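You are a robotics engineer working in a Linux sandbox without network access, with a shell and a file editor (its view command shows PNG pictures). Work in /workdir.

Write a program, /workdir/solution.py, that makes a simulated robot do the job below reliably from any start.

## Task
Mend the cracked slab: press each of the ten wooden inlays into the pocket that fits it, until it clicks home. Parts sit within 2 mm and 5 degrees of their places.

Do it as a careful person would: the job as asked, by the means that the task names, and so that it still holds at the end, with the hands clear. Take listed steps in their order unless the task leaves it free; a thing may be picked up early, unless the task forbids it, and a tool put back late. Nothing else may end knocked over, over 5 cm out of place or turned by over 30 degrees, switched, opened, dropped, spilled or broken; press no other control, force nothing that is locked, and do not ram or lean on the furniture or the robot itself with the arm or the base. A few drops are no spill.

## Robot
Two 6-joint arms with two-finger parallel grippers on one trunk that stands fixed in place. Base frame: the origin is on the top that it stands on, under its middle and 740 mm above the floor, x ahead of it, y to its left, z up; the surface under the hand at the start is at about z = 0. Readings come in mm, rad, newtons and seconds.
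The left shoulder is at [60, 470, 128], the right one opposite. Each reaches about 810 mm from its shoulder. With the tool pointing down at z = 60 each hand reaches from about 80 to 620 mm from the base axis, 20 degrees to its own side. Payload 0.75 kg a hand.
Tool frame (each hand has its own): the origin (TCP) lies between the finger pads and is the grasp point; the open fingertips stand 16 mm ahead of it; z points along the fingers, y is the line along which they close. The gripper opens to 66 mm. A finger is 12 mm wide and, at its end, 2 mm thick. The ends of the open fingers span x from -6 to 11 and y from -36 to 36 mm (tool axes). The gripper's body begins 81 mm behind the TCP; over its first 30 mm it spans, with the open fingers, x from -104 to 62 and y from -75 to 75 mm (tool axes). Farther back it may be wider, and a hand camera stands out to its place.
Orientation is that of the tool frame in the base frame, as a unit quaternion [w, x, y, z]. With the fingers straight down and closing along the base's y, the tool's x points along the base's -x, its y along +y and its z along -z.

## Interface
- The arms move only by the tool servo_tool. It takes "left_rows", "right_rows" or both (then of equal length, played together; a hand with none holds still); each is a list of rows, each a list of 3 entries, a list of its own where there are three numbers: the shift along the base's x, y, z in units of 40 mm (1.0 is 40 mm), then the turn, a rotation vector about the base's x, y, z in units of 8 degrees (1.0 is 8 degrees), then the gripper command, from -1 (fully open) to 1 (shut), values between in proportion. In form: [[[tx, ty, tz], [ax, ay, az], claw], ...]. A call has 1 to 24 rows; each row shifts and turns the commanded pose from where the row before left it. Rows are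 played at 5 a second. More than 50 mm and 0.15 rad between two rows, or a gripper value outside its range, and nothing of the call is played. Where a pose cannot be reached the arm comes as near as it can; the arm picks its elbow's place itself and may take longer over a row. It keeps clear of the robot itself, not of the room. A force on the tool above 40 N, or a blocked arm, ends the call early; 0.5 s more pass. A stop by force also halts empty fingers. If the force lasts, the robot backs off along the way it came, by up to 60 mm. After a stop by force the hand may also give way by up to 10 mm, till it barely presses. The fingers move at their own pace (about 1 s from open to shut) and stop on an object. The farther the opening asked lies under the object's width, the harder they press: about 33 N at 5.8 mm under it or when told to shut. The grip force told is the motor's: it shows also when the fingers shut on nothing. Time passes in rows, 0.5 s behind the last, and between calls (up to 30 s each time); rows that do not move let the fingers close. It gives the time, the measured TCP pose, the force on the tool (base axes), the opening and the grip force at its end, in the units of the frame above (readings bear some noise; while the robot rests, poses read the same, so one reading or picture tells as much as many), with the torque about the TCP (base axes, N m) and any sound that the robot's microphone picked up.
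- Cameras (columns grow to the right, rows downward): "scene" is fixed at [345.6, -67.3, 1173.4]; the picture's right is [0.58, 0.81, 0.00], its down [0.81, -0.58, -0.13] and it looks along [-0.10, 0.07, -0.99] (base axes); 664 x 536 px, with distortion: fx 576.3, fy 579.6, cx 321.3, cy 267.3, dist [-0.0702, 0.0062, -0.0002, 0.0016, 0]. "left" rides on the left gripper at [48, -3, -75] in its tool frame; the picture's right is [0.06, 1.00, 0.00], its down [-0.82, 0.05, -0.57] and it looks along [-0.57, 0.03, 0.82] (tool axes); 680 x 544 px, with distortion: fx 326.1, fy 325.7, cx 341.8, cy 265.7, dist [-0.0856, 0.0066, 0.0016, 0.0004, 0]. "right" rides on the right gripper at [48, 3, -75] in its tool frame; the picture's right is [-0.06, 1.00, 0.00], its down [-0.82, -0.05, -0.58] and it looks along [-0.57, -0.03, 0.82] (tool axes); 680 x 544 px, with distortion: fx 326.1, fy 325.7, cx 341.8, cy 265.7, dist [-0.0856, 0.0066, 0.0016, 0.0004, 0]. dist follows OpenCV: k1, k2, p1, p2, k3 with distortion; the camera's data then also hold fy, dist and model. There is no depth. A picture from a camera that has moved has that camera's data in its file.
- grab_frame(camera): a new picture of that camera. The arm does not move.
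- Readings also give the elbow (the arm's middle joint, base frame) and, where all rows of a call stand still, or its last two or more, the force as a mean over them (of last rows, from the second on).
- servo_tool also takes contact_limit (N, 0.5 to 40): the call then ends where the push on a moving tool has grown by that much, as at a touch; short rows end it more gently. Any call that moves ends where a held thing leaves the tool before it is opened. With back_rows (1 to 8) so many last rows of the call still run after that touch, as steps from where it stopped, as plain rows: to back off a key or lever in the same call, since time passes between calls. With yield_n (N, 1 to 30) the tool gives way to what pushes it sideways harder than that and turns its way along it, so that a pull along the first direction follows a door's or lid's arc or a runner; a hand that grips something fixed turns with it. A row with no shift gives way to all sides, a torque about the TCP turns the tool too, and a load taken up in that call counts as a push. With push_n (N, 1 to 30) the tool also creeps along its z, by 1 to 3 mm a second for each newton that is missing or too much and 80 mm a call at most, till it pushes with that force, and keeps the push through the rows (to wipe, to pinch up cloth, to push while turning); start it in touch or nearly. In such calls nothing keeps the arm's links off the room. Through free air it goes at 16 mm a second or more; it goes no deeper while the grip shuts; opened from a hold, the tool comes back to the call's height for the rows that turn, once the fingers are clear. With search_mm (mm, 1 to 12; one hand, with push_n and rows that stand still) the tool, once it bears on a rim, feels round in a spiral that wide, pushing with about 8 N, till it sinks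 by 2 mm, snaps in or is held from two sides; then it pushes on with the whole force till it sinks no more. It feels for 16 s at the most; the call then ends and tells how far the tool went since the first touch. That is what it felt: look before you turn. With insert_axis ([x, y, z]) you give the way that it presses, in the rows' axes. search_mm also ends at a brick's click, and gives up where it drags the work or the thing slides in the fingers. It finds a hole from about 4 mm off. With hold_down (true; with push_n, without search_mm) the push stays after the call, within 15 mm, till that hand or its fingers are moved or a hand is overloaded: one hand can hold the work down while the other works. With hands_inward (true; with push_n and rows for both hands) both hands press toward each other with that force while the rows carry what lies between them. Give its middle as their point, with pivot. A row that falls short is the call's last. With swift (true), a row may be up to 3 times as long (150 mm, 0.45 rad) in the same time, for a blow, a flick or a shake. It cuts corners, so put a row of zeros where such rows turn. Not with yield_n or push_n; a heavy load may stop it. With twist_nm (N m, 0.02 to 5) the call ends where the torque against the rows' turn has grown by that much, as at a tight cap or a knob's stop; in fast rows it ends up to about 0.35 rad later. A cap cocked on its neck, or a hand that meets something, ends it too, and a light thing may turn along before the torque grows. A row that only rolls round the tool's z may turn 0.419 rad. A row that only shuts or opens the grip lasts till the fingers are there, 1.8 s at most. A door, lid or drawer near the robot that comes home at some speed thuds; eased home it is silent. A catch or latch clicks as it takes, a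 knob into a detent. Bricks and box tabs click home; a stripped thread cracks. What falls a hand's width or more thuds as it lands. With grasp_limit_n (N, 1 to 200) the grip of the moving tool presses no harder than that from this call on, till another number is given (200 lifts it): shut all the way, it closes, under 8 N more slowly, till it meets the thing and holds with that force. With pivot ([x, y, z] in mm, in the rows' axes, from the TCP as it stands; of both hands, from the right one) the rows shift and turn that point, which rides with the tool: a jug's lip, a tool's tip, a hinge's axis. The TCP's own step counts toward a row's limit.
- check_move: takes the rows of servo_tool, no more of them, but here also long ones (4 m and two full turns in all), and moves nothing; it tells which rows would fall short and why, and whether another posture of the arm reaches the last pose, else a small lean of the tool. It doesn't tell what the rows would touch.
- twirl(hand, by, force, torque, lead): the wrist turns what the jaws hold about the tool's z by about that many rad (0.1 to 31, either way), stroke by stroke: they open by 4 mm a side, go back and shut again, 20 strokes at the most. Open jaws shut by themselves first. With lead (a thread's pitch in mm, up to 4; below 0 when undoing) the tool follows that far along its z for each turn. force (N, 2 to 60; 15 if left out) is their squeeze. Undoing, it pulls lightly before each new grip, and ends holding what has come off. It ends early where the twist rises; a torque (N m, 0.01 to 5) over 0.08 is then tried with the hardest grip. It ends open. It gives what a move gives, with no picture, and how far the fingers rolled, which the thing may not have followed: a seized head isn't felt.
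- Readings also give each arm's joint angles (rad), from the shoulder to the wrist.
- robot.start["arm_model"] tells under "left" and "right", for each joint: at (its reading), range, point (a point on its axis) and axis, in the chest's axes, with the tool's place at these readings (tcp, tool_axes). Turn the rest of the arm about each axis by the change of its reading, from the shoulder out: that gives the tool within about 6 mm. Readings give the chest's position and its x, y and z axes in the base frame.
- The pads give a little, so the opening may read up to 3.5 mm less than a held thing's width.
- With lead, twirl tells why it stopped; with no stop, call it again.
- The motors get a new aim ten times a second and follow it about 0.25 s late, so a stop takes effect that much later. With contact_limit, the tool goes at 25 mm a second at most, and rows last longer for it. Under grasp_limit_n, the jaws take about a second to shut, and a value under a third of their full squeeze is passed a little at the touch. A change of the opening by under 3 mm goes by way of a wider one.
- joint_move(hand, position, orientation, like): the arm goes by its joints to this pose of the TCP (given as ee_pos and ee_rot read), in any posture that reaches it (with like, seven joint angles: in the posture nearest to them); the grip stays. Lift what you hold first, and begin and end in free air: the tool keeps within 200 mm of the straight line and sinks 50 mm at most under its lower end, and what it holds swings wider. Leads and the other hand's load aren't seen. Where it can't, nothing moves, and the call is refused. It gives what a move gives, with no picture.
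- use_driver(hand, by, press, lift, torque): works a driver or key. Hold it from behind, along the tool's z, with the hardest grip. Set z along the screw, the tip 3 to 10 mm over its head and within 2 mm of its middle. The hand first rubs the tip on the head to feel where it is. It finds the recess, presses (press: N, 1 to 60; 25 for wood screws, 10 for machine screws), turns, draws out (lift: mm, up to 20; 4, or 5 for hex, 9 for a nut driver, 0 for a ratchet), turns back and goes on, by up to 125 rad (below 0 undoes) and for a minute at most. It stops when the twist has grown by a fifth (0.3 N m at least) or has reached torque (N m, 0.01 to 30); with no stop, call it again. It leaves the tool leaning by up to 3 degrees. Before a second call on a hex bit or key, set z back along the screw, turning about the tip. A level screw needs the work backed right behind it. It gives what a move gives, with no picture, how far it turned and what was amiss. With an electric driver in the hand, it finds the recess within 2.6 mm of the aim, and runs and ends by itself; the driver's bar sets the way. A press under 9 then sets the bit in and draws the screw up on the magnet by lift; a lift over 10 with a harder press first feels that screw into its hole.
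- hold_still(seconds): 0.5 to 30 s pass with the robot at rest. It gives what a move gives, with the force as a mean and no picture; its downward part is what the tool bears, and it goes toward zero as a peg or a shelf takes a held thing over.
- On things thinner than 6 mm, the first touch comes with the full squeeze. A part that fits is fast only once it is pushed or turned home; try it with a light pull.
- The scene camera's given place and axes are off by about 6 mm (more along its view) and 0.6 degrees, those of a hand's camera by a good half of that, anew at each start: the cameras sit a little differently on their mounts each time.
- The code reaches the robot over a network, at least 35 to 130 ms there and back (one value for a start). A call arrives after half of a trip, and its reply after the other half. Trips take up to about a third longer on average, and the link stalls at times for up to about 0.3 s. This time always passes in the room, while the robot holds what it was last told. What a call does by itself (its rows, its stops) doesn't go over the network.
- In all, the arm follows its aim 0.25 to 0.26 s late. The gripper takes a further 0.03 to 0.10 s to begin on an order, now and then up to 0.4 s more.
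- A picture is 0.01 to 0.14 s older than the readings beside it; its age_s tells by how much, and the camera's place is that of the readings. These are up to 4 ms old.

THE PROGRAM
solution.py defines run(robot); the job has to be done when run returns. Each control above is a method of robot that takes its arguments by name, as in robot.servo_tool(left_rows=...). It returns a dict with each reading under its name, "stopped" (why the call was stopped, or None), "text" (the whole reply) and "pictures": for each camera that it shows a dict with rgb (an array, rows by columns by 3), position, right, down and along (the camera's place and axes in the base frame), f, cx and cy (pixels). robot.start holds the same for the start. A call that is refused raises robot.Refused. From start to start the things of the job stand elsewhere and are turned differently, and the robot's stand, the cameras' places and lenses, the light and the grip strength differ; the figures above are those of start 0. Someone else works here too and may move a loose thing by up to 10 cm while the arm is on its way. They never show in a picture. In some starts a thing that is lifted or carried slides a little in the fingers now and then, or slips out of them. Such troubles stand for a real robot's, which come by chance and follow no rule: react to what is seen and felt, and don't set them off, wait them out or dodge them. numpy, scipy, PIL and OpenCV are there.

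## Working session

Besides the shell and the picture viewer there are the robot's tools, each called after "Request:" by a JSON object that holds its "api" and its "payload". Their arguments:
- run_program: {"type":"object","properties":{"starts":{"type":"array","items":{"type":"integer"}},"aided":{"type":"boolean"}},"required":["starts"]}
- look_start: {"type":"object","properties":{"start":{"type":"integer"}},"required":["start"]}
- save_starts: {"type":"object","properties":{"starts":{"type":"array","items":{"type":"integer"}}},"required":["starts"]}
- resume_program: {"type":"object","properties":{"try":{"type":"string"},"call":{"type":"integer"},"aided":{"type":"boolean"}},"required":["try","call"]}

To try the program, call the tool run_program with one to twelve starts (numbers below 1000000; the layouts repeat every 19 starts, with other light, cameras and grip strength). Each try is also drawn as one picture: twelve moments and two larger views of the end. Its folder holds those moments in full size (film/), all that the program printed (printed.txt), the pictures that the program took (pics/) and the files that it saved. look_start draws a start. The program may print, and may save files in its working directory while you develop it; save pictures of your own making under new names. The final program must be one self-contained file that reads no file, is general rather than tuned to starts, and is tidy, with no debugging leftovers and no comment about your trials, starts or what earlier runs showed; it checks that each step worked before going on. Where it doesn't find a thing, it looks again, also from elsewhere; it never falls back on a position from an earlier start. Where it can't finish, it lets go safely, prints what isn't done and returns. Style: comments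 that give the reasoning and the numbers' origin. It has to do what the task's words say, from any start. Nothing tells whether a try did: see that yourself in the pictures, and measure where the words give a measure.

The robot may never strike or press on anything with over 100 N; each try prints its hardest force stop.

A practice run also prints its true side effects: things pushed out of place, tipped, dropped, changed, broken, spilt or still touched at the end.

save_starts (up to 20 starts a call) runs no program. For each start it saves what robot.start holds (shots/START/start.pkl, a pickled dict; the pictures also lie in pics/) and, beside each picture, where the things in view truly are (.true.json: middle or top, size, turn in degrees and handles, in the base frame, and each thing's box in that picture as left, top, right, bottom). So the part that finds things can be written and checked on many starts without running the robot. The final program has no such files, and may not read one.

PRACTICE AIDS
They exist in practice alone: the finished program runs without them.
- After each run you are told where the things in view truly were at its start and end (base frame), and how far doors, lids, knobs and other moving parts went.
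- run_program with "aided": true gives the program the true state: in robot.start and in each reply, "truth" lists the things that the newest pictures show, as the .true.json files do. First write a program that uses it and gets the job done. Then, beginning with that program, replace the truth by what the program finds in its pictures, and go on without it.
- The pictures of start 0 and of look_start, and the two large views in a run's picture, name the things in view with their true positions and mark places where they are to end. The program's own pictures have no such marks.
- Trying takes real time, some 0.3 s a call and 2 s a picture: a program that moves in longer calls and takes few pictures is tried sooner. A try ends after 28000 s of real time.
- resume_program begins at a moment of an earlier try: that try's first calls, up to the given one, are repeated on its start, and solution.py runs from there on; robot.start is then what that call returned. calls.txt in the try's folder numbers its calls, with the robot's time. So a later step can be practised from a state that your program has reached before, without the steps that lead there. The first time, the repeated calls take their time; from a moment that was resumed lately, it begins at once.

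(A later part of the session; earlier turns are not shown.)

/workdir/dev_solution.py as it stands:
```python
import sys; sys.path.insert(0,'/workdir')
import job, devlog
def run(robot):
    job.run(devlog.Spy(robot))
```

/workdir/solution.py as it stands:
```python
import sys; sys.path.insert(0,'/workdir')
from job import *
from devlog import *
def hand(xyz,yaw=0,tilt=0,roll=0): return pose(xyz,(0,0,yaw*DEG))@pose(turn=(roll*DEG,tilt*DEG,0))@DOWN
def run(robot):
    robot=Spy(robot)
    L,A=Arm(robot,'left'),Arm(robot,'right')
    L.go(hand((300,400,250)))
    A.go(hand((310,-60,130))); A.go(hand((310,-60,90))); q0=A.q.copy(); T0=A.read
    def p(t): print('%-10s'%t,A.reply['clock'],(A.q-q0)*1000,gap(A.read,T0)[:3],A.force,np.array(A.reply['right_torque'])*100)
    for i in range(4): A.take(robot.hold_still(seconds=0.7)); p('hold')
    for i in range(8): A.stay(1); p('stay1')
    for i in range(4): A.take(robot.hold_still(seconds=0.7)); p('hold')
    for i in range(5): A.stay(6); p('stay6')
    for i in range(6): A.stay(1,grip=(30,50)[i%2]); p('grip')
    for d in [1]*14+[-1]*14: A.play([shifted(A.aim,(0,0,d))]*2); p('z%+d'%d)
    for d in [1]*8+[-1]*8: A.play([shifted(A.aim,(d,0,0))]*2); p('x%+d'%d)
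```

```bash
        sight = seen[:3, 3] - view.camera[:3, 3]
        room.slab = level(shifted(seen, sight * (SLAB_TOP - seen[2, 3]) / sight[2]), SLAB_TOP)

    def survey(self):
        for arm in self.arms:
            self.park(arm)
        view, room = self.scene_view(), self.room
        self.find_slab(view)
        room.borders = np.percentile(view.ground(0)[view.colours[0]], (0.3, 99.7), axis=0)
        room.note(view, find_pieces(view, room.slab, room.borders, room.missing or KINDS), 14)
        say('survey', [(p.kind.name[0] + p.kind.name[-2:], *p.middle[:2].round().astype(int).tolist()) for p in room.loose])
        return view

    # -- the readings' error

    def sight(self, arm, view):
        """Learn the tool's true pose from a picture of the slab."""
        slab = self.room.slab
        prior = inv(view.camera) @ slab
        # Unmeasured, the camera is up to 9 degrees and 30 mm off; one sighting halves that.
        across, roll, depth = (16, 9, 12) if not arm.sightings else (8, 6, 6) if len(arm.sightings) < 3 else (4, 0, 0)
        distance = (SLAB_TOP - view.camera[2, 3]) / view.camera[2, 2]
        swings = np.array([pose(np.array([b, -a, 0]) * distance / 2, (a / 2, b / 2, 0))
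                           for a, b in itertools.product(steps(across, 1.3) * DEG, repeat=2)])
        guesses = swings[:, None] @ poses_round(z=steps(depth, 12), yaw=steps(roll, 3)) @ prior
        fit = fit_slab(view, slab, self.room.filled, spread(15, 4), guesses.reshape(-1, 4, 4), 16)
        say('  sight', arm.side, '%.2f %d' % (fit.share, fit.count), gap(slab @ inv(fit.T), view.camera) / U)
        if fit.share > 0.7 and fit.count > 250:
            arm.learn(view.sighting, slab @ inv(fit.T) @ inv(arm.mount))

    def calibrate(self, arm):
        """Look at the slab's nearer half with the hand turned and leant in different ways."""
        arm.sightings, arm.error = [], np.zeros(18)
        slab = self.room.slab
        end = np.sign(slab[:2, 1] @ (arm.shoulder - slab[:3, 3])[:2])
        # Along the slab (mm); the hand's turn, lean and roll (degrees); the camera's distance (mm).
        looks = [(110, 0, 0, 0, 250), (130, -80, 0, 0, 210), (150, 0, 15, 15, 200), (90, 100, -10, 0, 200),
                 (140, 30, 0, 0, 280), (160, -40, 0, -10, 240), (120, 60, 10, 0, 230)]
        for along, yaw, lean, roll, distance in looks:
            if len(arm.sightings) < 4:
                tool = pose(turn=(0, 0, arm.sign * yaw * DEG)) @ pose(turn=(arm.sign * roll * DEG, lean * DEG, 0)) @ DOWN
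                tool = shifted(tool, apply(slab, (0, end * along, 0)) - apply(tool @ arm.mount, (0, 0, distance)))
                if arm.joints_for(arm.within_reach(tool)) is not None:
                    self.travel(arm, tool)
                    self.sight(arm, arm.look())
        if len(arm.sightings) < 3:
            raise Trouble(f"the {arm.side} camera does not find the slab")

    def prepare(self, scene):
        self.take_bearings(scene)
        slab = self.room.slab
        for arm in self.arms:
            self.calibrate(arm)
        self.survey()
        # The measures hold only if the slab has lain still meanwhile.
        if np.linalg.norm(gap(self.room.slab, slab) * (1, 1, 0, 0, 0, SLAB_HALF_LENGTH)) > 3:
            raise Trouble("the slab has moved")

    # -- looking closely

    def fit_standing(self, view, kind, T, reach):
        prior = inv(view.camera) @ T
        guesses = prior @ poses_round(steps(reach, 2), steps(reach, 2), yaw=(0,) if kind.round else (-4, 0, 4))
        return fit_inlay(view, kind, prior, spread((6, 6, 3), (1, 1, 6)), guesses)

    def refit(self, view, piece, reach):
        """Measure an inlay anew, within so many mm of where it was seen."""
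        if piece.plain:
            fit = self.fit_standing(view, piece.kind, piece.T, reach)
        else:
            fit = refit_fallen(view, piece.kind, piece.T, reach, 4)
        say('  refit %.2f %d' % (fit.share, fit.count), gap(view.camera @ fit.T @ MIDDLE, piece.T @ MIDDLE) / U)
        if fit.share < 0.6:
            self.room.loose.remove(piece)
            raise Trouble(f"the {piece.kind.name} is not where it was")
        T = view.camera @ fit.T
        piece.T = upright(T) if piece.plain else T @ FLIP if T[2, 2] * piece.T[2, 2] < -0.25 else T

    def identify(self, view, xy, kinds):
        """Find which of these inlays lies near a place, and how; None if there is none."""
        room = self.room
        slab = inv(view.camera) @ room.slab
        explained = view.blocked | view.lines(edges_on_slab(inv(slab)[:3, 3], room.filled), slab)
        for piece in room.loose:
            explained |= SHAPES[piece.kind].cover(view, inv(view.camera) @ piece.T, 3)
        fits = []
        for kind in dict.fromkeys(kinds):
            fits.append((find_fallen(view, kind, xy, 18, room.relief, explained), kind))
            say('  identify', kind.name, '%.2f %d' % (fits[-1][0].share, fits[-1][0].count), six(view.camera @ fits[-1][0].T @ MIDDLE) / U)
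            if fits[-1][0].share > 0.85:
                break
        record(self, 'identify', next(a for a in self.arms if a not in self.parked), view, xy=xy, fits=fits, loose=room.loose, filled=room.filled)
        fit, kind = max(fits, key=lambda pair: pair[0].share * pair[0].count)
        if fit.share < 0.6 or fit.count < 50:
            return None
        T = view.camera @ fit.T
        piece = Piece(kind, T @ FLIP if T[2, 2] < 0 else T)
        room.loose.append(piece)
        if kind in room.fallen:
            room.fallen.remove(kind)
        return piece

    def examine(self, arm, piece):
        """Look at an inlay from above: is it still there, and of the kind that it seemed?"""
        room, view = self.room, arm.look()
        if not piece.plain:
            self.refit(view, piece, 8)
            return piece
        found = [p for p in find_pieces(view, room.slab, room.borders, room.missing) if p.sharp]
        room.note(view, found, 0)
        seen = min(room.loose, key=lambda p: np.linalg.norm(p.middle - piece.middle), default=None)
        if seen is None or np.linalg.norm(seen.middle - piece.middle) > 25:
            raise Trouble(f"the {piece.kind.name} is no longer there")
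        fit = self.fit_standing(view, seen.kind, seen.T, 2 if seen in found else 12)
        say('  examine', seen.kind.name, seen in found, '%.2f %d' % (fit.share, fit.count), gap(view.camera @ fit.T, piece.T) / U)
        if fit.share > 0.75 and seen.kind not in room.fallen:
            seen.T, seen.sharp = upright(view.camera @ fit.T), True
            return seen
        room.loose.remove(seen)
        seen = self.identify(view, seen.middle, room.fallen + [seen.kind] + self.unaccounted())
        if seen is None:
            raise Trouble(f"the {piece.kind.name} does not look as it should")
        return seen

    def unaccounted(self):
        """The kinds of inlay that are not known to be anywhere for sure."""
        room = self.room
        known = [piece.kind for piece in room.loose if piece.sharp] + [arm.held.kind for arm in self.arms if arm.held]
        return [kind for kind in room.missing if kind not in known]

    def hunt(self):
        """Look for a lost inlay: where the scene shows stray wood, over the slab, then over the table."""
        room = self.room
        self.sought = True
        spots = find_strays(self.survey(), room.slab, room.inlays)[:3]
        spots += [apply(room.slab, (0, y, 0))[:2] for y in (-160, 0, 160)]
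        spots += [np.array([x, y]) for x in (110, 300, 490) for y in (-540, -340, -120, 120, 340, 540)
                  if room.clearance(np.array([x, y, 0.0]), []) > 0]
        for spot in spots:
            if not room.lost:
                return
            say('hunt', spot)
            arm, tool = plan_touch(room, (*spot, SLAB_TOP + 100))
            self.travel(arm, tool, OPEN)
            view = arm.look()
            room.note(view, [p for p in find_pieces(view, room.slab, room.borders, room.missing) if p.sharp], 0)
            for xy in find_strays(view, room.slab, room.inlays)[:2]:
                if room.lost:
                    self.identify(view, xy, room.fallen or self.unaccounted())
        if room.lost:
            raise Trouble("an inlay is nowhere to be seen")

    # -- picking up

    def choose(self, pieces, busy):
        """The cheapest grasp; changing arms takes a little longer."""
        grasps = [plan(self.room, arm, piece, self.shunned) for piece in pieces for arm in self.arms
                  for plan in (plan_grasp, plan_righting) if plan is plan_grasp or piece.T[2, 2] < 0.9]
        return min(filter(None, grasps), key=lambda grasp: grasp.cost + 1.5 * (grasp.arm is not busy), default=None)

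    def pick(self, grasp):
        arm, room = grasp.arm, self.room
        self.attempt = grasp.piece.T @ grasp.tool
        self.travel(arm, backed(self.attempt, 70), OPEN)
        piece = self.examine(arm, grasp.piece)
        grasp = self.choose([piece], arm)
        if grasp is None or grasp.arm is not arm:
            return
        kind, self.attempt = piece.kind, piece.T @ grasp.tool
        above = backed(self.attempt, 19 if piece.flat else 32)
        grip = min(max(grasp.opening, kind.width + 16), OPEN)
        if np.linalg.norm(gap(above, arm.tool)[3:]) > 20 * DEG:
            self.travel(arm, above, grip)
        else:
            arm.go(arm.within_reach(above), grip)
        self.refit(arm.look(), piece, 4)
        tool = piece.T @ grasp.tool
        arm.go(tool, grasp.opening, speed=8)
        arm.settle(tool, GRASP_TOLERANCE, 5)
        if np.abs(gap(tool, arm.tool)[:3]).max() > 3.5:
            raise Trouble(f"the fingers don't get round the {kind.name}")
        arm.stay(1, grip=0)
        say('  shut', arm.opening, grasp.width)
        # The pads give by up to 3.5 mm, and in a waist their edges bear a little to its sides.
        if not -4 < arm.opening - grasp.width < 6:
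            raise Trouble(f"the fingers missed the {kind.name}")
        room.loose.remove(piece)
        arm.held, arm.sounds = Piece(kind, grasp.held, piece.plain), ""
        arm.go(arm.within_reach(shifted(arm.tool, (0, 0, 22))), speed=10)
        if piece.plain:
            self.fit_held(arm, arm.look(), over_table=True)

    def fit_held(self, arm, view, over_table):
        """Measure the inlay in the fingers; between the pads it can slide and swing.

        Against the slab's grain the measure is less sure, so there the old one stands
        unless the new one fits clearly better.
        """
        kind, prior = arm.held.kind, inv(arm.mount) @ arm.held.T
        fingers = [walls_of(apply(inv(arm.mount), solid)) for solid in finger_solids(arm.opening)]
        guesses = prior @ PINCH @ poses_round(x=steps(7.5, 1.5), z=steps(4.5, 1.5), pitch=steps(12, 3)) @ inv(PINCH)

        def fitted(mm, degrees, *how):
            return fit_inlay(view, kind, prior, carried(PINCH) @ spread(mm, degrees) @ carried(PINCH).T, *how, fingers)

        if over_table:
            fit = fitted((2, 0.7, 2), (1, 2.5, 2), guesses, GREENER, 8)
        else:
            fit = fitted(0.05, 0.1, None, ANY_CHANGE, 1.5)
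            say('  still %.2f %d' % (fit.share, fit.count))
            if fit.share < 0.85:
                slid = fitted((2, 0.2, 2), (0.3, 2.5, 0.3), guesses, ANY_CHANGE, 5)
                fit = slid if slid.count > 1.2 * fit.count else fit
        record(self, 'held', arm, view, kind=kind, prior=prior, over_table=over_table, fit=fit)
        say('  held %.2f %d' % (fit.share, fit.count), six(inv(prior) @ fit.T) / U)
        if fit.share < 0.5:
            arm.held.sharp = False
            raise Trouble(f"the {kind.name} is not well in the fingers")
        arm.held.T = arm.mount @ fit.T

    # -- setting down and pressing in

    def let_go(self, arm, room_to_spare=18):
        arm.held = None
        arm.stay(1, grip=min(arm.opening + room_to_spare, OPEN))
        arm.withdraw(backed(arm.tool, 32))

    def set_down(self, arm):
        room, held = self.room, arm.held
        place = plan_set_down(room, arm, held.kind, held.T)
        if place is None:
            raise Trouble(f"no room to set the {held.kind.name} down")
        tool = place @ inv(held.T)
        self.travel(arm, shifted(tool, (0, 0, 14)))
        arm.go(shifted(tool, (0, 0, -3)), speed=4)
        say('  set down', six(place) / U, gap(arm.tool, tool) / U, arm.force)
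        flat = abs(place[2, 2]) > 0.99
        lengthwise = (arm.tool @ held.T)[:2, 0]
        room.loose.append(Piece(held.kind, pose((*apply(arm.tool @ held.T, MIDDLE[:3, 3])[:2], 0),
                                                (0, 0, np.arctan2(*lengthwise[::-1]))), flat))
        if not flat:
            room.fallen.append(held.kind)
        self.let_go(arm, 18 if flat else 8)

    def fit_pocket(self, arm, view, kind):
        """The slab's pose as this camera sees it, near one pocket."""
        room, pocket = self.room, pose((*kind.pocket, 0))
        if arm.held:
            view.blocked = view.blocked | SHAPES[kind].cover(view, inv(arm.mount) @ arm.held.T, 4)
        nearby = poses_round(steps(9, 1.5), steps(9, 1.5), yaw=(-2, 0, 2))
        guesses = inv(view.camera) @ room.slab @ pocket @ nearby @ inv(pocket)
        fit = fit_slab(view, room.slab, room.filled, spread(3, 1), guesses)
        say('  slab %.2f %d' % (fit.share, fit.count), gap(view.camera @ fit.T @ pocket, room.slab @ pocket) / U)
        if fit.share < 0.5:
            raise Trouble("the slab is not where it was")
        room.slab = level(view.camera @ fit.T, SLAB_TOP)
        return view.camera @ fit.T

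    def insert(self, arm, place):
        """Bring the held inlay over its pocket by sight, and lower it till it is well in."""
        kind = arm.held.kind
        slab = self.room.slab
        # Its ends, too, should be within 0.4 mm.
        yaw = 3 * DEG if kind.round else 0.4 / (kind.length / 2)
        tolerance = np.r_[0.5, 0.5, 1.2, 0.8 * DEG, 0.8 * DEG, yaw]

        def tool_at(height):
            return slab @ pose((0, 0, height)) @ place @ inv(arm.held.T)

        def offset():
            return six(inv(slab @ place) @ arm.tool @ arm.held.T)

        def measure():
            view = arm.look()
            self.fit_held(arm, view, over_table=False)
            return self.fit_pocket(arm, view, kind)

        self.attempt = tool_at(0)
        self.travel(arm, tool_at(24))
        slab = measure()
        for trial in range(4):
            arm.go(tool_at(4), speed=8)
            if trial == 0:
                slab = measure()
            arm.settle(tool_at(3), tolerance)
            say('  hover', offset() / U)
            arm.go(tool_at(-8), speed=2.5)
            say('  down', offset() / U, arm.force)
            if offset()[2] < -2.5:
                return tool_at(-POCKET_DEPTH - 2)
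            slab = measure()
            say('  rim', offset() / U)
        raise Trouble(f"the {kind.name} does not go into its pocket")

    def seat(self, arm, place):
        room, held = self.room, arm.held
        home = self.insert(arm, place)
        room.started.append(held.kind)
        arm.held = None    # from here on the pocket holds it
        # Fingertips that reach farther down than it stands proud would only press on the slab.
        if apply(inv(held.T), finger_points(0)[:8])[:, 2].min() > POCKET_DEPTH - 0.5:
            arm.go(home, speed=3)
            arm.press((12, 20))
        self.count_click(arm, held.kind)
        self.let_go(arm)

    def count_click(self, arm, kind):
        if arm.clicked:
            self.room.started.remove(kind)
            self.room.seated.append(kind)

    def press_home(self, kind):
        """Press with the shut fingertips on an inlay that stands in its pocket but has not clicked."""
        room = self.room
        arm, tool = plan_touch(room, apply(room.slab @ seat(kind), (0, 0, INLAY_HEIGHT)), self.shunned)
        self.attempt = tool
        self.travel(arm, backed(tool, 40), OPEN)
        view = arm.look()
        home = self.fit_pocket(arm, view, kind) @ seat(kind)
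        prior = inv(view.camera) @ home @ pose((0, 0, 3))
        guesses = prior @ poses_round(z=steps(9, 1.5) + 6, pitch=steps(6, 3))
        fit = fit_proud(view, kind, prior, spread((0.6, 0.6, 5), (2, 4, 0.6)), guesses)
        off = six(inv(home) @ view.camera @ fit.T)
        say('press home', kind.name, '%.2f %d' % (fit.share, fit.count), off / U)
        record(self, 'proud', arm, view, kind=kind, prior=prior, fit=fit)
        self.presses[kind] += 1
        if fit.share > 0.5 and off[2] < 1.5 and self.presses[kind] > 3:
            print(f"The {kind.name} sits on its pocket's floor and goes no deeper, though no click was heard.")
            room.started.remove(kind)
            room.seated.append(kind)
        elif fit.share < 0.5 or off[2] > POCKET_DEPTH - 1 or self.presses[kind] > 3:
            room.started.remove(kind)
            room.fallen.append(kind)
            self.presses[kind] = 0
            raise Trouble(f"the {kind.name} has to be put in anew")
        else:
            # The middle first; then its ends in turn, beginning with the higher one.
            along = (0, -1, 1)[self.presses[kind] - 1] * np.sign(off[4]) * (kind.length - kind.width) / 3
            tool = shifted(tool, apply(view.camera @ fit.T, (along, 0, INLAY_HEIGHT)) - apply(tool, TIP))
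            arm.sounds = ""
            arm.go(shifted(tool, (0, 0, 8)), grip=2, speed=8)
            arm.settle(shifted(tool, (0, 0, 7)), PRESS_TOLERANCE, 4)
            arm.go(shifted(tool, (0, 0, -3)), speed=3)
            arm.press((12, 20, 30))
            self.count_click(arm, kind)
            arm.withdraw(shifted(arm.tool, (0, 0, 25)))

    def deliver(self, arm):
        room, held = self.room, arm.held
        place, cost = plan_seating(room, arm, held.kind, held.T, self.shunned)
        tips = apply(inv(held.T), finger_points(0)[:8])[:, 2].min()
        well_held = held.sharp and tips > 9 and abs(held.T[2, 2]) > np.cos((MOST_LEAN + 4) * DEG)
        say('deliver', held.kind.name, '%.1f' % cost, tips.round(1))
        if well_held and cost < relay_cost(room, held.kind) and not room.obstructed(held):
            self.seat(arm, place)
        else:
            self.set_down(arm)

    # -- the main loop

    def step(self):
        room = self.room
        for arm in self.arms:
            if arm.held:
                return self.deliver(arm)
        if room.lost and not (self.sought and (room.loose or room.started)):
            return self.hunt()
        if room.started:
            return self.press_home(room.started[0])
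        for piece in room.loose:
            if piece.kind in room.filled:
                piece.kind = min(room.missing, key=lambda kind: abs(kind.length - piece.kind.length))
                piece.sharp = False
        # What lies on the slab comes first, for it is in the way.
        busy = next((arm for arm in self.arms if arm not in self.parked), None)
        grasp = (self.choose([piece for piece in room.loose if not piece.plain], busy)
                 or self.choose([piece for piece in room.loose if not room.obstructed(piece)], busy))
        if grasp is None:
            raise Trouble("no inlay is within reach")
        say('pick', grasp.piece.kind.name, grasp.arm.side, '%.1f' % grasp.cost, grasp.piece.middle, 'call', self.robot.n)
        self.pick(grasp)

    def recover(self):
        """After a mishap: free the hands of what they don't hold, and take stock."""
        room = self.room
        if self.attempt is not None:
            self.shunned.append(self.attempt)
        for arm in self.arms:
            if arm in self.parked:
                continue
            arm.stay(1)
            if arm.held and arm.clicked:
                room.started.append(arm.held.kind)
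                arm.held = None
            elif arm.held and arm.opening < 3:
                room.fallen.append(arm.held.kind)
                arm.held, self.sought = None, False
            elif arm.held:
                arm.withdraw(shifted(arm.tool, (0, 0, 20)))
                continue
            self.let_go(arm)
        self.survey()

    def work(self):
        """Take step after step; a mishap is followed by taking stock, up to a limit."""
        scene, ready, shaken, mishaps = View(self.robot.start["pictures"]["scene"]), False, False, 0
        for _ in range(120):
            if len(self.room.seated) == len(KINDS) or mishaps > 15:
                return
            try:
                checkpoint(self)  # dev
                if self.scene_camera is None or not self.measured:
                    self.prepare(scene or self.scene_view())
                    self.measured = True
                elif shaken:
                    self.recover()
                else:
                    self.attempt = None
                    self.step()
                shaken = False
            except (Trouble, self.robot.Refused) as trouble:
                print("Trying again:", trouble)
                scene, shaken, mishaps = None, True, mishaps + 1

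    measured = False

    def finish(self):
        for arm in self.arms:
            for action in (self.set_down, self.let_go, self.park):
                if arm.held or action == self.park:
                    try:
                        action(arm)
                    except (Trouble, self.robot.Refused) as trouble:
                        print("While clearing the hands:", trouble)
        left = [kind.name for kind in KINDS if kind not in self.room.seated]
        print("Not done: " + ", ".join(left) if left else "All ten inlays are home.")


def run(robot):
    job = Job(robot)
    for arm in job.arms:
        fit = find_mount(View(robot.start["pictures"][arm.side]), arm.nominal_mount, arm.opening)
        arm.mount = inv(fit.T)
        say('mount %.2f' % fit.share, six(inv(arm.nominal_mount) @ arm.mount) / U)
    job.work()
    job.finish()
E
python - <<'E'
s=open('/workdir/vis.py').read()
s=s.replace("import itertools\n","import itertools\nfrom collections import Counter\n")
s=s.replace('''def find_fallen(view''','''def fit_proud(view, kind, prior, cov, guesses):
    """Fit an inlay that stands in its pocket, by the edges that lie above the slab in any case."""
    def edges_at(T):
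        edges = SHAPES[kind].seen_from(inv(T)[:3, 3], ANY_CHANGE)
        return edges.pick(edges.at[:, 2] > POCKET_DEPTH + 1)

    starts = best_guesses(view, edges_at(prior), guesses, 2, 3)
    return max((fit_edges(view, edges_at, T, prior, cov, 4) for T in starts), key=lambda fit: fit.count)


def find_fallen(view''')
open('/workdir/vis.py','w').write(s)
s=open('/workdir/tp.py').read()
s=s.replace(",1,True)",")").replace("a.within_reach(shifted(tool,(0,0,70)))","a.within_reach(backed(tool,70))")
open('/workdir/tp.py','w').write(s)
E
python tp.py 0 2 4 7 | cut -c1-260
```

```text
0 12 4s gap44 Lb64:0 Lb80:0 Rb56:0 Rr22:0 Lb48:0 Rr30:1/l7 Rr16:3/l-20 Lb72:3/l14 Rb88:9>(138,-36) Lb88:0 Lb40:9>(162,36) Rb40:0
2 14 5s gap46 Lb64:0 Lb80:0 Lr16:0 Lb72:0 Lb56:1/l7 Lb40:5/l14 Rb88:9>(187,-36) Lb88:0 Rb48:9>(187,-36) Lb48:0 Lr30:9>(187,36) Rr30:0 Rr22:16/l28>(527,-231) Rr22:0
4 15 6s gap10 Lb64:0 Rb56:0 Rr22:0 Lr16:6/l-20 Rb48:8/l7 Lb72:9>(211,36) Rb72:0 Lb40:9>(187,36) Rb40:0 Lr30:9>(187,36) Rr30:0 Rb88:16/l-20/o43>(211,-12) Lb88:0 Lb80:30/l-35/o40>(502,206) Lb80:0/l7
7 13 5s gap41 Lb64:0 Rb56:0 Rr22:0 Lb80:1/l7 Rr16:2/l14 Rb72:4/l20 Rb48:7/l-20 Rb88:9>(187,-36) Lb88:0 Lr30:9>(211,36) Rr30:0 Lb40:9/l7>(211,12) Rb40:0
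```

```bash
cd /workdir; cp dev_solution.py solution.py; python -c "import job"
```

```text
(no output)
```

Request:
{"api": "run_program", "payload": {"starts": [1,2,4]}}

```text
start 1: the program ran to its end; ended at 708 s after 464 calls; force stops 0; side effects: none; picture: runs/016_start1/film.png
truly, at the start (base frame, mm): butterfly inlay middle [289.0, -440.0, 11.0], turned -41.0 degrees; butterfly inlay middle [234.0, 536.0, 11.0], turned 19.0 degrees; butterfly inlay middle [492.0, 93.0, 11.0], turned 101.0 degrees; butterfly inlay middle [127.0, -64.0, 11.0], turned 110.0 degrees; butterfly inlay middle [409.0, 353.0, 11.0], turned 133.0 degrees; butterfly inlay middle [384.0, -365.0, 11.0], turned -109.0 degrees; butterfly inlay middle [180.0, 295.0, 11.0], turned -164.0 degrees; round inlay middle [114.0, 116.0, 11.0], turned -10.0 degrees; round inlay middle [450.0, -259.0, 11.0], turned -126.0 degrees; round inlay middle [496.0, -45.0, 11.0], turned 82.0 degrees; cracked slab middle [318.0, 50.0, 15.0], turned -90.0 degrees
truly, at the end (base frame, mm): butterfly inlay middle [323.0, 235.0, 29.0], turned -90.0 degrees; butterfly inlay middle [307.0, 180.0, 29.0], turned -90.0 degrees; butterfly inlay middle [314.0, 126.0, 29.0], turned -90.0 degrees; butterfly inlay middle [315.0, 74.0, 29.0], turned -90.0 degrees; butterfly inlay middle [330.0, 22.0, 29.0], turned -90.0 degrees; butterfly inlay middle [321.0, -30.0, 29.0], turned -90.0 degrees; butterfly inlay middle [320.0, -78.0, 29.0], turned -90.0 degrees; round inlay middle [360.0, -132.0, 29.0], turned 99.0 degrees; round inlay middle [278.0, -126.0, 29.0], turned -125.0 degrees; round inlay middle [382.0, 72.0, 29.0], turned -23.0 degrees
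-74.1  48.4] [-1.5 -1.3  4.3] heard: snap
pick butterfly 88 right 9.0 [ 288.6 -436.3   11. ] call 389
  examine butterfly 88 True 1.00 292 [ 0.9 -0.1  1.3  0.4 -0.7 -1. ]
  refit 1.00 242 [ 0.5 -0.  -0.2 -0.  -0.7  0. ]
      settled 2 [ 0.4  0.5  0.  -0.1 -0.2  0.4]
  shut 13.9 12.8
  held 1.00 106 [ 0.4 -0.1 -0.1 -0.  -0.4 -0. ]
deliver butterfly 88 inf 14.6
  set down [ 114.3  -36.5    0.    -0.    -0.  -140. ] [ 0.1 -0.5 -1.  -0.3  0.2 -0.1] [ 0.7  0.8 11.7]
pick butterfly 88 left 0.0 [114.3 -37.1  11. ] call 404
  examine butterfly 88 True 0.97 236 [  0.4  -0.7   0.4  -0.9   1.8 179.9]
  refit 0.99 241 [-0.1  0.6 -0.1 -0.6 -0.  -0. ]
      settled 2 [-1.1  0.   0.9 -0.4  0.  -0.2]
  shut 13.9 12.8
  held 0.99 115 [ 0.8  0.1  0.8  0.4 -0.2 -0.2]
deliver butterfly 88 0.0 13.7
  still 1.00 116
  held 1.00 116 [-0. -0. -0. -0. -0. -0.]
  slab 0.98 201 [ 0.5  0.4 -0.3 -0.3  0.1 -0.1]
  still 0.98 114
  held 0.98 114 [-0.   0.  -0.  -0.   0.1  0. ]
  slab 0.93 134 [ 0.2  0.1 -0.6 -0.4 -0.3 -0.2]
      settled 2 [ 0.4  0.  -0.4  0.1 -0.5  0.1]
  hover [-0.7 -0.   3.4 -0.1  0.5 -0.1]
  down [ 0.5 -0.3 -1.  -0.2  0.  -0.1] [-3.   2.8 15. ]
  still 1.00 115
  held 1.00 115 [ 0.1  0.   0.  -0.  -0.3  0. ]
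  slab 0.91 116 [-0.2  0.1 -0.3 -0.2 -0.2  0.1]
  rim [ 0.8 -0.4 -1.2 -0.4 -0.3 -0.2]
      settled 5 [-0.1 -0.1  0.7  0.1  0.7  0.2]
  hover [ 0.5  0.1  2.3 -0.2 -0.7 -0.2]
  down [-0.4  0.5 -8.5  0.1  0.   0.1] [-1.   1.3  2.2]
    #433 666.0  ['heard: snap']
      ease [314.4 239.5  47.5] [ 0.7 -1.1 -0.9] heard: snap
pick butterfly 48 left 12.5 [178.4 -87.6  11. ] call 436
  examine butterfly 48 True 1.00 182 [ 0.9  0.5  0.9 -0.5 -0.7  1.9]
  refit 0.93 183 [-0.7 -0.6 -1.6 -0.7  1.4 -0.2]
      settled 1 [ 0.  -0.8  0.6  0.3 -0.1 -0.2]
  shut 12.6 9.9
  held 0.97 113 [ 0.3  0.1  3.1  0.3  0.1 -0.1]
deliver butterfly 48 0.0 11.4
  still 0.99 115
  held 0.99 115 [-0.  -0.   0.  -0.   0.1 -0. ]
  slab 1.00 314 [ 0.3 -0.  -0.1  0.   0.   0.1]
  still 1.00 116
  held 1.00 116 [ 0.  0. -0. -0.  0. -0.]
  slab 0.95 181 [-0.  -0.2 -0.2 -0.1 -0.  -0. ]
      settled 2 [-0.3 -0.4 -0.9  0.2 -0.3 -0.4]
  hover [ 0.2  0.3  3.9 -0.2  0.3  0.4]
  down [ 0.3  0.4 -4.7 -0.4 -0.2  0.3] [-0.4 -0.1  2.4]
  slab 0.98 418 [-0.1  0.5 -0.2 -0.   0.   0. ]
press home butterfly 48 0.99 136 [ 0.2  0.4  0.7  0.6 -0.3  0.1]
      settled 1 [ 0.2 -1.  -2.8 -0.   0.8  0.1]
    #461 702.8  ['heard: snap']
      ease [309.3  79.7  56.1] [-4.1  5.3  4.5] heard: snap
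All ten inlays are home.

start 2: the program ran to its end; ended at 790 s after 553 calls; force stops 0; side effects: none; picture: runs/016_start2/film.png
truly, at the start (base frame, mm): butterfly inlay middle [451.0, -348.0, 11.0], turned -15.0 degrees; butterfly inlay middle [200.0, 201.0, 11.0], turned -75.0 degrees; butterfly inlay middle [378.0, 515.0, 11.0], turned -48.0 degrees; butterfly inlay middle [419.0, -174.0, 11.0], turned -107.0 degrees; butterfly inlay middle [272.0, 452.0, 11.0], turned 29.0 degrees; butterfly inlay middle [533.0, 197.0, 11.0], turned 25.0 degrees; butterfly inlay middle [584.0, 389.0, 11.0], turned -58.0 degrees; round inlay middle [418.0, 388.0, 11.0], turned 147.0 degrees; round inlay middle [655.0, -185.0, 11.0], turned 55.0 degrees; round inlay middle [235.0, 139.0, 11.0], turned -74.0 degrees; cracked slab middle [368.0, 100.0, 15.0], turned -90.0 degrees
truly, at the end (base frame, mm): butterfly inlay middle [372.0, 285.0, 29.0], turned 90.0 degrees; butterfly inlay middle [356.0, 230.0, 29.0], turned -90.0 degrees; butterfly inlay middle [364.0, 176.0, 29.0], turned -90.0 degrees; butterfly inlay middle [365.0, 124.0, 29.0], turned 90.0 degrees; butterfly inlay middle [380.0, 72.0, 29.0], turned 90.0 degrees; butterfly inlay middle [371.0, 20.0, 29.0], turned 90.0 degrees; butterfly inlay middle [370.0, -28.0, 29.0], turned 90.0 degrees; round inlay middle [410.0, -82.0, 29.0], turned 107.0 degrees; round inlay middle [328.0, -76.0, 29.0], turned -122.0 degrees; round inlay middle [432.0, 122.0, 29.0], turned -72.0 degrees
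.8  -0.3   0.2   0.6  -0.1 179.9]
  refit 0.90 200 [-0.  -0.2 -0.6  0.6  0.1  0.2]
      settled 0 [-0.1 -1.6 -0.1 -0.  -0.   0. ]
  shut 12.6 9.9
  held 0.96 110 [ 1.7  0.   0.6  0.3 -0.4 -0.8]
deliver butterfly 48 0.0 13.8
  still 0.99 113
  held 0.99 113 [-0.1 -0.   0.   0.   0.1  0. ]
  slab 0.98 318 [-1.4 -0.6 -0.1  0.2  0.1  0.1]
  still 1.00 114
  held 1.00 114 [-0.1 -0.   0.  -0.   0.1  0. ]
  slab 0.97 236 [-0.1 -0.1 -0.3  0.2  0.1 -0. ]
      settled 4 [-0.3 -0.3  0.5  0.4 -0.5 -0.4]
  hover [ 0.1  0.1  2.6 -0.5  0.4  0.4]
  down [ 0.8 -0.2 -4.9 -0.6 -0.   0.2] [0.1 0.1 2. ]
    #482 666.1  ['heard: snap']
      ease [366.1 126.3  48.1] [-0.3  0.7  6. ] heard: snap
pick round 22 right 16.3 [ 650.3 -187.5   11. ] call 485
  examine round 22 True 1.00 142 [ 2.2  2.1  2.4  0.3 -0.5 -1.1]
  refit 1.00 124 [ 0.2  0.3 -1.   0.4 -0.3 -3.8]
Trying again: out of reach
  scene slab 0.90 [ 0.2 -0.2 -1.7 -0.  -0.  -0.1]
survey [('r22', 653, -185)]
pick round 22 right 18.1 [ 652.5 -185.1   12.4] call 497
  examine round 22 True 1.00 148 [-0.3  0.4 -0.1  0.3 -1.8  6.2]
  refit 1.00 80 [ 0.5 -0.5 -0.3 -0.  -0.1 -0. ]
      settled 0 [-0.4  0.7  0.4  0.  -0.2 -0.1]
  shut 20.4 22
  held 0.98 55 [0.4 0.  2.6 0.  0.  0. ]
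deliver round 22 0.0 12.0
  set down [ 527.1 -255.4    0.    -0.    -0.  -140. ] [-0.4  0.5  0.5 -0.1 -0.3  0.2] [-2.5 -1.3  6.8]
pick round 22 right 0.0 [ 526.8 -254.9   11. ] call 512
  examine round 22 True 1.00 144 [  1.1  -0.9   2.5   1.    1.1 141.5]
  refit 0.99 142 [-0.4  0.3 -1.  -0.6  0.9  3.3]
      settled 0 [ 0.4  0.3  0.8  0.2 -0.2 -0.1]
  shut 20.4 22
  held 1.00 94 [ 0.8  0.  -1.4  0.4  3.9  0.2]
deliver round 22 0.0 15.4
  still 0.94 88
  held 0.94 88 [-0.1 -0.  -0.  -0.   0.   0. ]
  slab 0.94 186 [ 0.1  0.8 -0.3  0.1 -0.1 -0.1]
  still 0.97 91
  held 0.97 91 [-0. -0. -0. -0.  0.  0.]
  slab 0.94 154 [ 0.3  0.   0.5 -0.2  0.1  0. ]
      unsettled [ 0.3  0.8 -3.9 -1.5  0.4 -0.5]
  hover [-0.1  0.   6.9  1.5 -0.4  0.5]
  down [ 0.9 -2.2 -1.7  0.5 -0.4 -0.2] [-3.4 -4.9  0.4]
  still 0.94 89
  held 0.94 89 [-0.  0. -0. -0.  0.  0.]
  slab 0.95 140 [ 0.1 -0.1  0.5 -0.2  0.1  0. ]
  rim [ 0.8 -2.1 -1.7  0.4 -0.4 -0.2]
      settled 6 [ 0.3  0.  -0.4 -0.2 -0.3  0.5]
  hover [-0.5  0.1  3.4  0.2  0.3 -0.5]
  down [ 0.4 -0.1 -6.9 -0.2  0.2 -0.3] [0.7 1.4 2. ]
    #549 783.8  ['heard: snap']
      push 12 [327.1 -72.1  48.6] [-0.6 -1.4 13.2] heard: snap
      ease [327.2 -72.1  48.5] [-1.5 -2.   0.2] heard: snap
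All ten inlays are home.

start 4: the program ran to its end; ended at 856 s after 613 calls; force stops 0; side effects: none; picture: runs/016_start4/film.png
truly, at the start (base frame, mm): butterfly inlay middle [572.0, -122.0, 11.0], turned 67.0 degrees; butterfly inlay middle [126.0, 188.0, 11.0], turned -137.0 degrees; butterfly inlay middle [627.0, 69.0, 11.0], turned 111.0 degrees; butterfly inlay middle [208.0, -514.0, 11.0], turned -22.0 degrees; butterfly inlay middle [454.0, 356.0, 11.0], turned -1.0 degrees; butterfly inlay middle [420.0, -459.0, 11.0], turned 27.0 degrees; butterfly inlay middle [296.0, 231.0, 11.0], turned 108.0 degrees; round inlay middle [229.0, 243.0, 11.0], turned 88.0 degrees; round inlay middle [385.0, -396.0, 11.0], turned 10.0 degrees; round inlay middle [512.0, 34.0, 11.0], turned -13.0 degrees; cracked slab middle [368.0, -50.0, 15.0], turned -90.0 degrees
truly, at the end (base frame, mm): butterfly inlay middle [373.0, 135.0, 29.0], turned 90.0 degrees; butterfly inlay middle [357.0, 80.0, 29.0], turned 89.0 degrees; butterfly inlay middle [364.0, 26.0, 29.0], turned 89.0 degrees; butterfly inlay middle [183.0, -531.0, 11.0], turned -29.0 degrees; butterfly inlay middle [380.0, -78.0, 29.0], turned -90.0 degrees; butterfly inlay middle [370.0, -130.0, 29.0], turned -90.0 degrees; butterfly inlay middle [369.0, -178.0, 29.0], turned 90.0 degrees; round inlay middle [409.0, -233.0, 29.0], turned 147.0 degrees; round inlay middle [327.0, -226.0, 29.0], turned 11.0 degrees; round inlay middle [432.0, -29.0, 29.0], turned 92.0 degrees
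eet the robot's body; short by 7.0 mm and 0.0 rad)"]
    #593 830.4  ["right hand out of reach, approached as far as the arm can: row 1 (row 1: the arm would meet the robot's body; short by 12.0 mm and 0.035 rad)"]
    #594 831.2  ["right hand out of reach, approached as far as the arm can: row 1 (row 1: the arm would meet the robot's body; short by 11.0 mm and 0.017 rad)"]
    #595 832.0  ["right hand out of reach, approached as far as the arm can: row 1 (row 1: the arm would meet the robot's body; short by 10.0 mm and 0.017 rad)"]
    #596 832.7  ["right hand out of reach, approached as far as the arm can: row 1 (row 1: the arm would meet the robot's body; short by 11.0 mm and 0.017 rad)"]
    #597 833.5  ["right hand out of reach, approached as far as the arm can: row 1 (row 1: the arm would meet the robot's body; short by 12.0 mm and 0.017 rad)"]
      unsettled [ -5.1  -4.4 -18.8  -0.2   0.2  -0.8]
Trying again: the fingers don't get round the butterfly 48
  scene slab 0.94 [-0.2 -0.3 -3.4 -0.  -0.   0. ]
survey [('b48', 203, -525)]
pick butterfly 48 right 25.7 [ 203.5 -525.4   12.2] call 602
  examine butterfly 48 True 1.00 200 [-0.   0.5  0.1  1.4  0.2 -0.6]
    #605 845.3  ["right hand out of reach, approached as far as the arm can: row 2 (row 2: the arm would meet the robot's body; short by 27.0 mm and 0.017 rad)"]
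  refit 1.00 201 [-0.5  0.  -1.3  0.2  0.8  0.6]
    #607 846.6  ["right hand out of reach, approached as far as the arm can: row 3 (row 3: the arm would meet the robot's body; short by 7.0 mm and 0.0 rad)"]
    #608 847.3  ["right hand out of reach, approached as far as the arm can: row 1 (row 1: the arm would meet the robot's body; short by 19.0 mm and 0.035 rad)"]
    #609 848.1  ["right hand out of reach, approached as far as the arm can: row 1 (row 1: the arm would meet the robot's body; short by 20.0 mm and 0.035 rad)"]
    #610 848.8  ["right hand out of reach, approached as far as the arm can: row 1 (row 1: the arm would meet the robot's body; short by 18.0 mm and 0.035 rad)"]
    #611 849.6  ["right hand out of reach, approached as far as the arm can: row 1 (row 1: the arm would meet the robot's body; short by 19.0 mm and 0.035 rad)"]
    #612 850.4  ["right hand out of reach, approached as far as the arm can: row 1 (row 1: the arm would meet the robot's body; short by 20.0 mm and 0.035 rad)"]
      unsettled [-11.3  -3.2 -31.    0.4  -0.3   0.4]
Trying again: the fingers don't get round the butterfly 48
Not done: butterfly 48
```

```bash
cd /workdir; for s in 1 2 4; do echo == $s; grep -E "^pick|Trying|^press|rim|hunt|identify|stopped|pop|push [23]|^mount|^bearings|shut" runs/016_start$s/printed.txt | grep -v "shut" | cut -c1-150; done; grep -n "meet" runs/016_start*/printed.txt | head -8 | cut -c1-220
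```

```text
== 1
mount 1.00 [-4.5  2.2  6.4  0.   0.1 -0.2]
mount 0.99 [ 1.9  2.7  3.6  0.  -0.5 -0.2]
bearings 0.53 [311.4  54.2  30.    0.    0.    0.9] [-110.7 -593.1  686.6  698. ]
pick butterfly 64 left 0.0 [215.6 538.1  11. ] call 20
pick butterfly 72 left 0.2 [395.8 359.1  11. ] call 45
pick butterfly 48 left 0.4 [119.5 -63.1  11. ] call 67
Trying again: the butterfly 48 is not where it was
pick round 22 right 0.0 [ 447.3 -252.5   11. ] call 77
pick butterfly 56 right 0.1 [ 383.  -360.3   11. ] call 95
  rim [-1.2 -2.6 -0.8 -0.7  0.3 -0. ]
  rim [-0.5 -0.3 -1.1 -0.2 -0.2  0.1]
pick round 30 right 1.8 [103.6 118.   11. ] call 134
pick butterfly 80 left 2.0 [484.5 100.1  11. ] call 158
  rim [ 1.3 -0.2 -0.7 -0.5 -0.7  0.5]
  rim [ 0.5 -0.9 -1.1  0.  -0.1  0.3]
pick butterfly 48 left 3.5 [178.2 -87.8  11. ] call 203
pick butterfly 40 right 0.0 [188.5 -82.1  35.9] call 206
Trying again: the butterfly 40 is not where it was
pick butterfly 48 left 3.5 [178.6 -87.6  11. ] call 215
pick butterfly 40 right 0.5 [187. -82.  34.] call 218
Trying again: the fingers missed the butterfly 40
pick butterfly 40 right 3.6 [185.7 -84.5  32.1] call 234
Trying again: the fingers missed the butterfly 40
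pick butterfly 40 right 2.2 [180.4 -88.1  37.6] call 247
Trying again: the butterfly 40 is not where it was
pick butterfly 48 left 7.1 [177.6 -87.6  11. ] call 256
pick butterfly 40 right 4.4 [190.9 -81.   34.6] call 259
Trying again: the fingers missed the butterfly 40
pick butterfly 40 right 4.8 [178.6 -86.7  31.6] call 275
Trying again: the fingers missed the butterfly 40
pick butterfly 40 right 7.2 [188.  -82.5  27.2] call 288
Trying again: the butterfly 40 is not where it was
pick round 16 right 7.7 [489.9 -37.7  11. ] call 295
pick round 16 left 0.0 [162.2 -36.8  11. ] call 307
      push 20 [375.  75.  47.] [-3.   4.  22.1] 
press home round 16 0.98 90 [-0.  -0.2  0.1 -0.2 -0.9  0. ]
pick butterfly 40 left 9.0 [168.2 297.3  11. ] call 344
pick butterfly 40 right 0.0 [163.   36.4  11. ] call 357
pick butterfly 88 right 9.0 [ 288.6 -436.3   11. ] call 389
pick butterfly 88 left 0.0 [114.3 -37.1  11. ] call 404
  rim [ 0.8 -0.4 -1.2 -0.4 -0.3 -0.2]
pick butterfly 48 left 12.5 [178.4 -87.6  11. ] call 436
press home butterfly 48 0.99 136 [ 0.2  0.4  0.7  0.6 -0.3  0.1]
== 2
mount 1.00 [ 0.5  0.8 -0.4 -0.   0.2  0.2]
mount 0.98 [-0.5  0.3 -3.9 -0.3 -0.3  0.1]
bearings 0.81 [368.2 101.9  30.    0.    0.   -0.7] [ -49.9 -542.6  745.3  751.1]
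pick butterfly 64 left 0.0 [199.6 204.5  11. ] call 20
pick butterfly 48 left 0.0 [279.2 446.7  11. ] call 40
  rim [-1.8  0.1 -0.7  0.3  0.4 -0.1]
  rim [-2.   0.3 -0.2  0.5  0.5 -0.3]
pick butterfly 80 left 0.0 [381.5 517.5  11. ] call 85
Trying again: the butterfly 80 is not where it was
pick butterfly 80 left 0.0 [385.1 450.   11. ] call 95
  rim [ 1.3 -0.8 -1.4 -0.2 -0.2 -0. ]
pick round 16 left 0.0 [233.8 141.3  11. ] call 122
  rim [ 1.6 -3.1 -0.8 -0.2 -0.6 -0.2]
pick butterfly 56 left 1.4 [533.5 196.9  11. ] call 153
pick butterfly 40 left 5.3 [586.3 388.1  11. ] call 182
  rim [-2.5  2.9  0.2  0.7  0.5  0.1]
  rim [-1.   0.  -0.6  0.5  0.3 -0. ]
  rim [-0.6  0.6 -0.2  0.5  0.6 -0.4]
  rim [ 0.2 -0.8 -0.8 -0.1 -0.1  0.5]
Trying again: the butterfly 40 does not go into its pocket
  rim [ 0.6 -0.  -0.9 -0.   0.  -0.3]
  rim [-0.5  0.1 -0.   0.2  0.3  0.1]
  rim [-1.4 -0.3 -0.4  0.2  0.7 -0.2]
  rim [ 0.1 -0.3 -1.3 -0.1  0.3  0.1]
Trying again: the butterfly 40 does not go into its pocket
pick butterfly 40 right 0.9 [188.2  38.   11. ] call 280
press home butterfly 40 0.91 96 [ 0.4 -0.   1.   0.4 -0.9  0.7]
pick butterfly 88 right 9.0 [ 444.6 -347.4   11. ] call 311
pick butterfly 88 left 0.0 [213.1 -13.5  11. ] call 326
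pick round 30 left 9.4 [419.3 391.6  11. ] call 358
pick round 30 right 0.3 [188.4  38.8  11. ] call 370
  rim [ 0.1 -1.6 -1.2  0.1  0.6  0.2]
  rim [-1.4 -1.4 -0.7 -0.1  0.9  0.1]
  rim [ 0.1 -0.9 -1.3 -0.1  0.5 -0. ]
  rim [-2.6 -1.8 -0.7 -0.7  0.6 -0. ]
Trying again: the round 30 does not go into its pocket
  rim [-3.4  2.2  0.6  0.6  0.9 -0.1]
pick butterfly 48 right 9.0 [ 417.6 -172.1   11. ] call 447
pick butterfly 48 left 0.0 [211.4 -12.9  11. ] call 463
pick round 22 right 16.3 [ 650.3 -187.5   11. ] call 485
Trying again: out of reach
pick round 22 right 18.1 [ 652.5 -185.1   12.4] call 497
pick round 22 right 0.0 [ 526.8 -254.9   11. ] call 512
  rim [ 0.8 -2.1 -1.7  0.4 -0.4 -0.2]
== 4
mount 0.99 [-1.5  4.  -2.6 -0.2  0.3  0.2]
mount 1.00 [-0.8  0.2  2.6  0.5 -0.2  0.4]
bearings 0.74 [395.7 -47.2  30.    0.    0.   -0.6] [ -19.6 -689.3  772.9  599.5]
pick butterfly 56 right 0.0 [ 442.1 -457.9   11. ] call 20
pick round 22 right 0.0 [ 407.1 -392.3   11. ] call 43
  rim [ 0.5  0.9 -0.7  0.1 -0.3 -0.4]
  rim [ 0.6  0.9 -0.9  0.4 -0.4 -0.1]
  rim [ 1.5  3.1 -0.2  0.6 -0.8 -0.4]
pick butterfly 64 left 0.0 [156.  192.3  11. ] call 83
  rim [ 0.5 -0.5 -1.3 -0.4 -0.4  0.4]
  rim [ 0.5 -3.  -0.5 -0.7 -0.1 -0. ]
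pick round 16 left 6.3 [540.   34.9  11. ] call 129
pick round 16 right 1.5 [260.1  11.5  11. ] call 143
pick butterfly 40 right 7.1 [ 229.4 -511.7   11. ] call 174
Trying again: the butterfly 40 is no longer there
pick butterfly 40 right 7.2 [ 229.4 -511.7   11. ] call 182
Trying again: the fingers don't get round the butterfly 48
pick round 30 left 9.0 [259.7 245.6  11. ] call 197
pick round 30 right 0.0 [235.5  36.5  11. ] call 212
      push 20 [ 437.7 -230.1   47.3] [-3.2 -1.3 21.8] 
press home round 30 0.93 86 [ 0.3 -0.6  1.4 -0.9 -1.6 -0. ]
pick butterfly 40 left 9.0 [326.9 232.2  11. ] call 250
pick butterfly 40 right 0.0 [237.1  35.5  11. ] call 263
pick butterfly 72 left 9.0 [486.9 359.2  11. ] call 288
pick butterfly 72 right 0.0 [237.7  36.8  11. ] call 302
pick butterfly 88 right 16.3 [ 598.2 -122.2   11. ] call 329
pick butterfly 88 left 0.0 [237.4  -8.7  11. ] call 342
pick butterfly 80 left 30.1 [655.6  69.   11. ] call 365
pick butterfly 80 left 0.5 [527.4 207.2  11. ] call 378
pick butterfly 48 right 9.9 [ 229.4 -510.    11. ] call 405
Trying again: the fingers don't get round the butterfly 48
pick butterfly 48 right 11.3 [ 228.3 -509.1   11.5] call 421
Trying again: the fingers don't get round the butterfly 48
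pick butterfly 48 right 11.7 [ 229.1 -509.    12.1] call 436
Trying again: the fingers don't get round the butterfly 48
pick butterfly 48 right 13.9 [ 228.6 -508.8   11.8] call 451
Trying again: the fingers don't get round the butterfly 48
pick butterfly 48 right 16.1 [ 228.3 -509.    12.9] call 467
Trying again: the fingers don't get round the butterfly 48
pick butterfly 48 right 16.8 [ 228.5 -509.1   11.2] call 482
Trying again: the fingers don't get round the butterfly 48
pick butterfly 48 right 17.5 [ 228.6 -509.1   12.8] call 497
Trying again: the fingers don't get round the butterfly 48
pick butterfly 48 right 18.5 [ 229.  -509.2   12.1] call 512
Trying again: the fingers don't get round the butterfly 48
pick butterfly 48 right 20.4 [ 228.2 -508.8   11.8] call 527
    #537 761.8 stopped in row 7 (right hand): the held thing left the tool; the commanded pose is now the measured one []
Trying again: stopped in row 7 (right hand): the held thing left the tool; the commanded pose is now the measured one
pick butterfly 48 right 22.6 [ 204.5 -526.3   11. ] call 542
  identify butterfly 48 0.93 214 [ 201.1 -527.6    6.2    0.1   10.4   59.9]
Trying again: the fingers don't get round the butterfly 48
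pick butterfly 48 right 21.9 [ 202.4 -525.7    9.4] call 557
Trying again: the fingers don't get round the butterfly 48
pick butterfly 48 right 24.7 [ 202.7 -525.3   11.1] call 572
Trying again: the fingers don't get round the butterfly 48
pick butterfly 48 right 24.8 [ 203.1 -525.3   12. ] call 587
Trying again: the fingers don't get round the butterfly 48
pick butterfly 48 right 25.7 [ 203.5 -525.4   12.2] call 602
Trying again: the fingers don't get round the butterfly 48
runs/016_start4/printed.txt:137:    #185 268.1  ["right hand out of reach, approached as far as the arm can: row 1 (row 1: the arm would meet the robot's body; short by 17.0 mm and 0.035 rad)"]
runs/016_start4/printed.txt:139:    #187 269.6  ["right hand out of reach, approached as far as the arm can: row 4 (row 4: the arm would meet the robot's body; short by 8.0 mm and 0.017 rad)"]
runs/016_start4/printed.txt:140:    #188 270.4  ["right hand out of reach, approached as far as the arm can: row 1 (row 1: the arm would meet the robot's body; short by 13.0 mm and 0.017 rad)"]
runs/016_start4/printed.txt:141:    #189 271.2  ["right hand out of reach, approached as far as the arm can: row 1 (row 1: the arm would meet the robot's body; short by 18.0 mm and 0.035 rad)"]
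runs/016_start4/printed.txt:142:    #190 271.9  ["right hand out of reach, approached as far as the arm can: row 1 (row 1: the arm would meet the robot's body; short by 17.0 mm and 0.035 rad)"]
runs/016_start4/printed.txt:143:    #191 272.7  ["right hand out of reach, approached as far as the arm can: row 1 (row 1: the arm would meet the robot's body; short by 18.0 mm and 0.035 rad)"]
runs/016_start4/printed.txt:144:    #192 273.5  ["right hand out of reach, approached as far as the arm can: row 1 (row 1: the arm would meet the robot's body; short by 18.0 mm and 0.035 rad)"]
runs/016_start4/printed.txt:295:    #409 603.3  ["right hand out of reach, approached as far as the arm can: row 1 (row 1: the arm would meet the robot's body; short by 8.0 mm and 0.0 rad)"]
```

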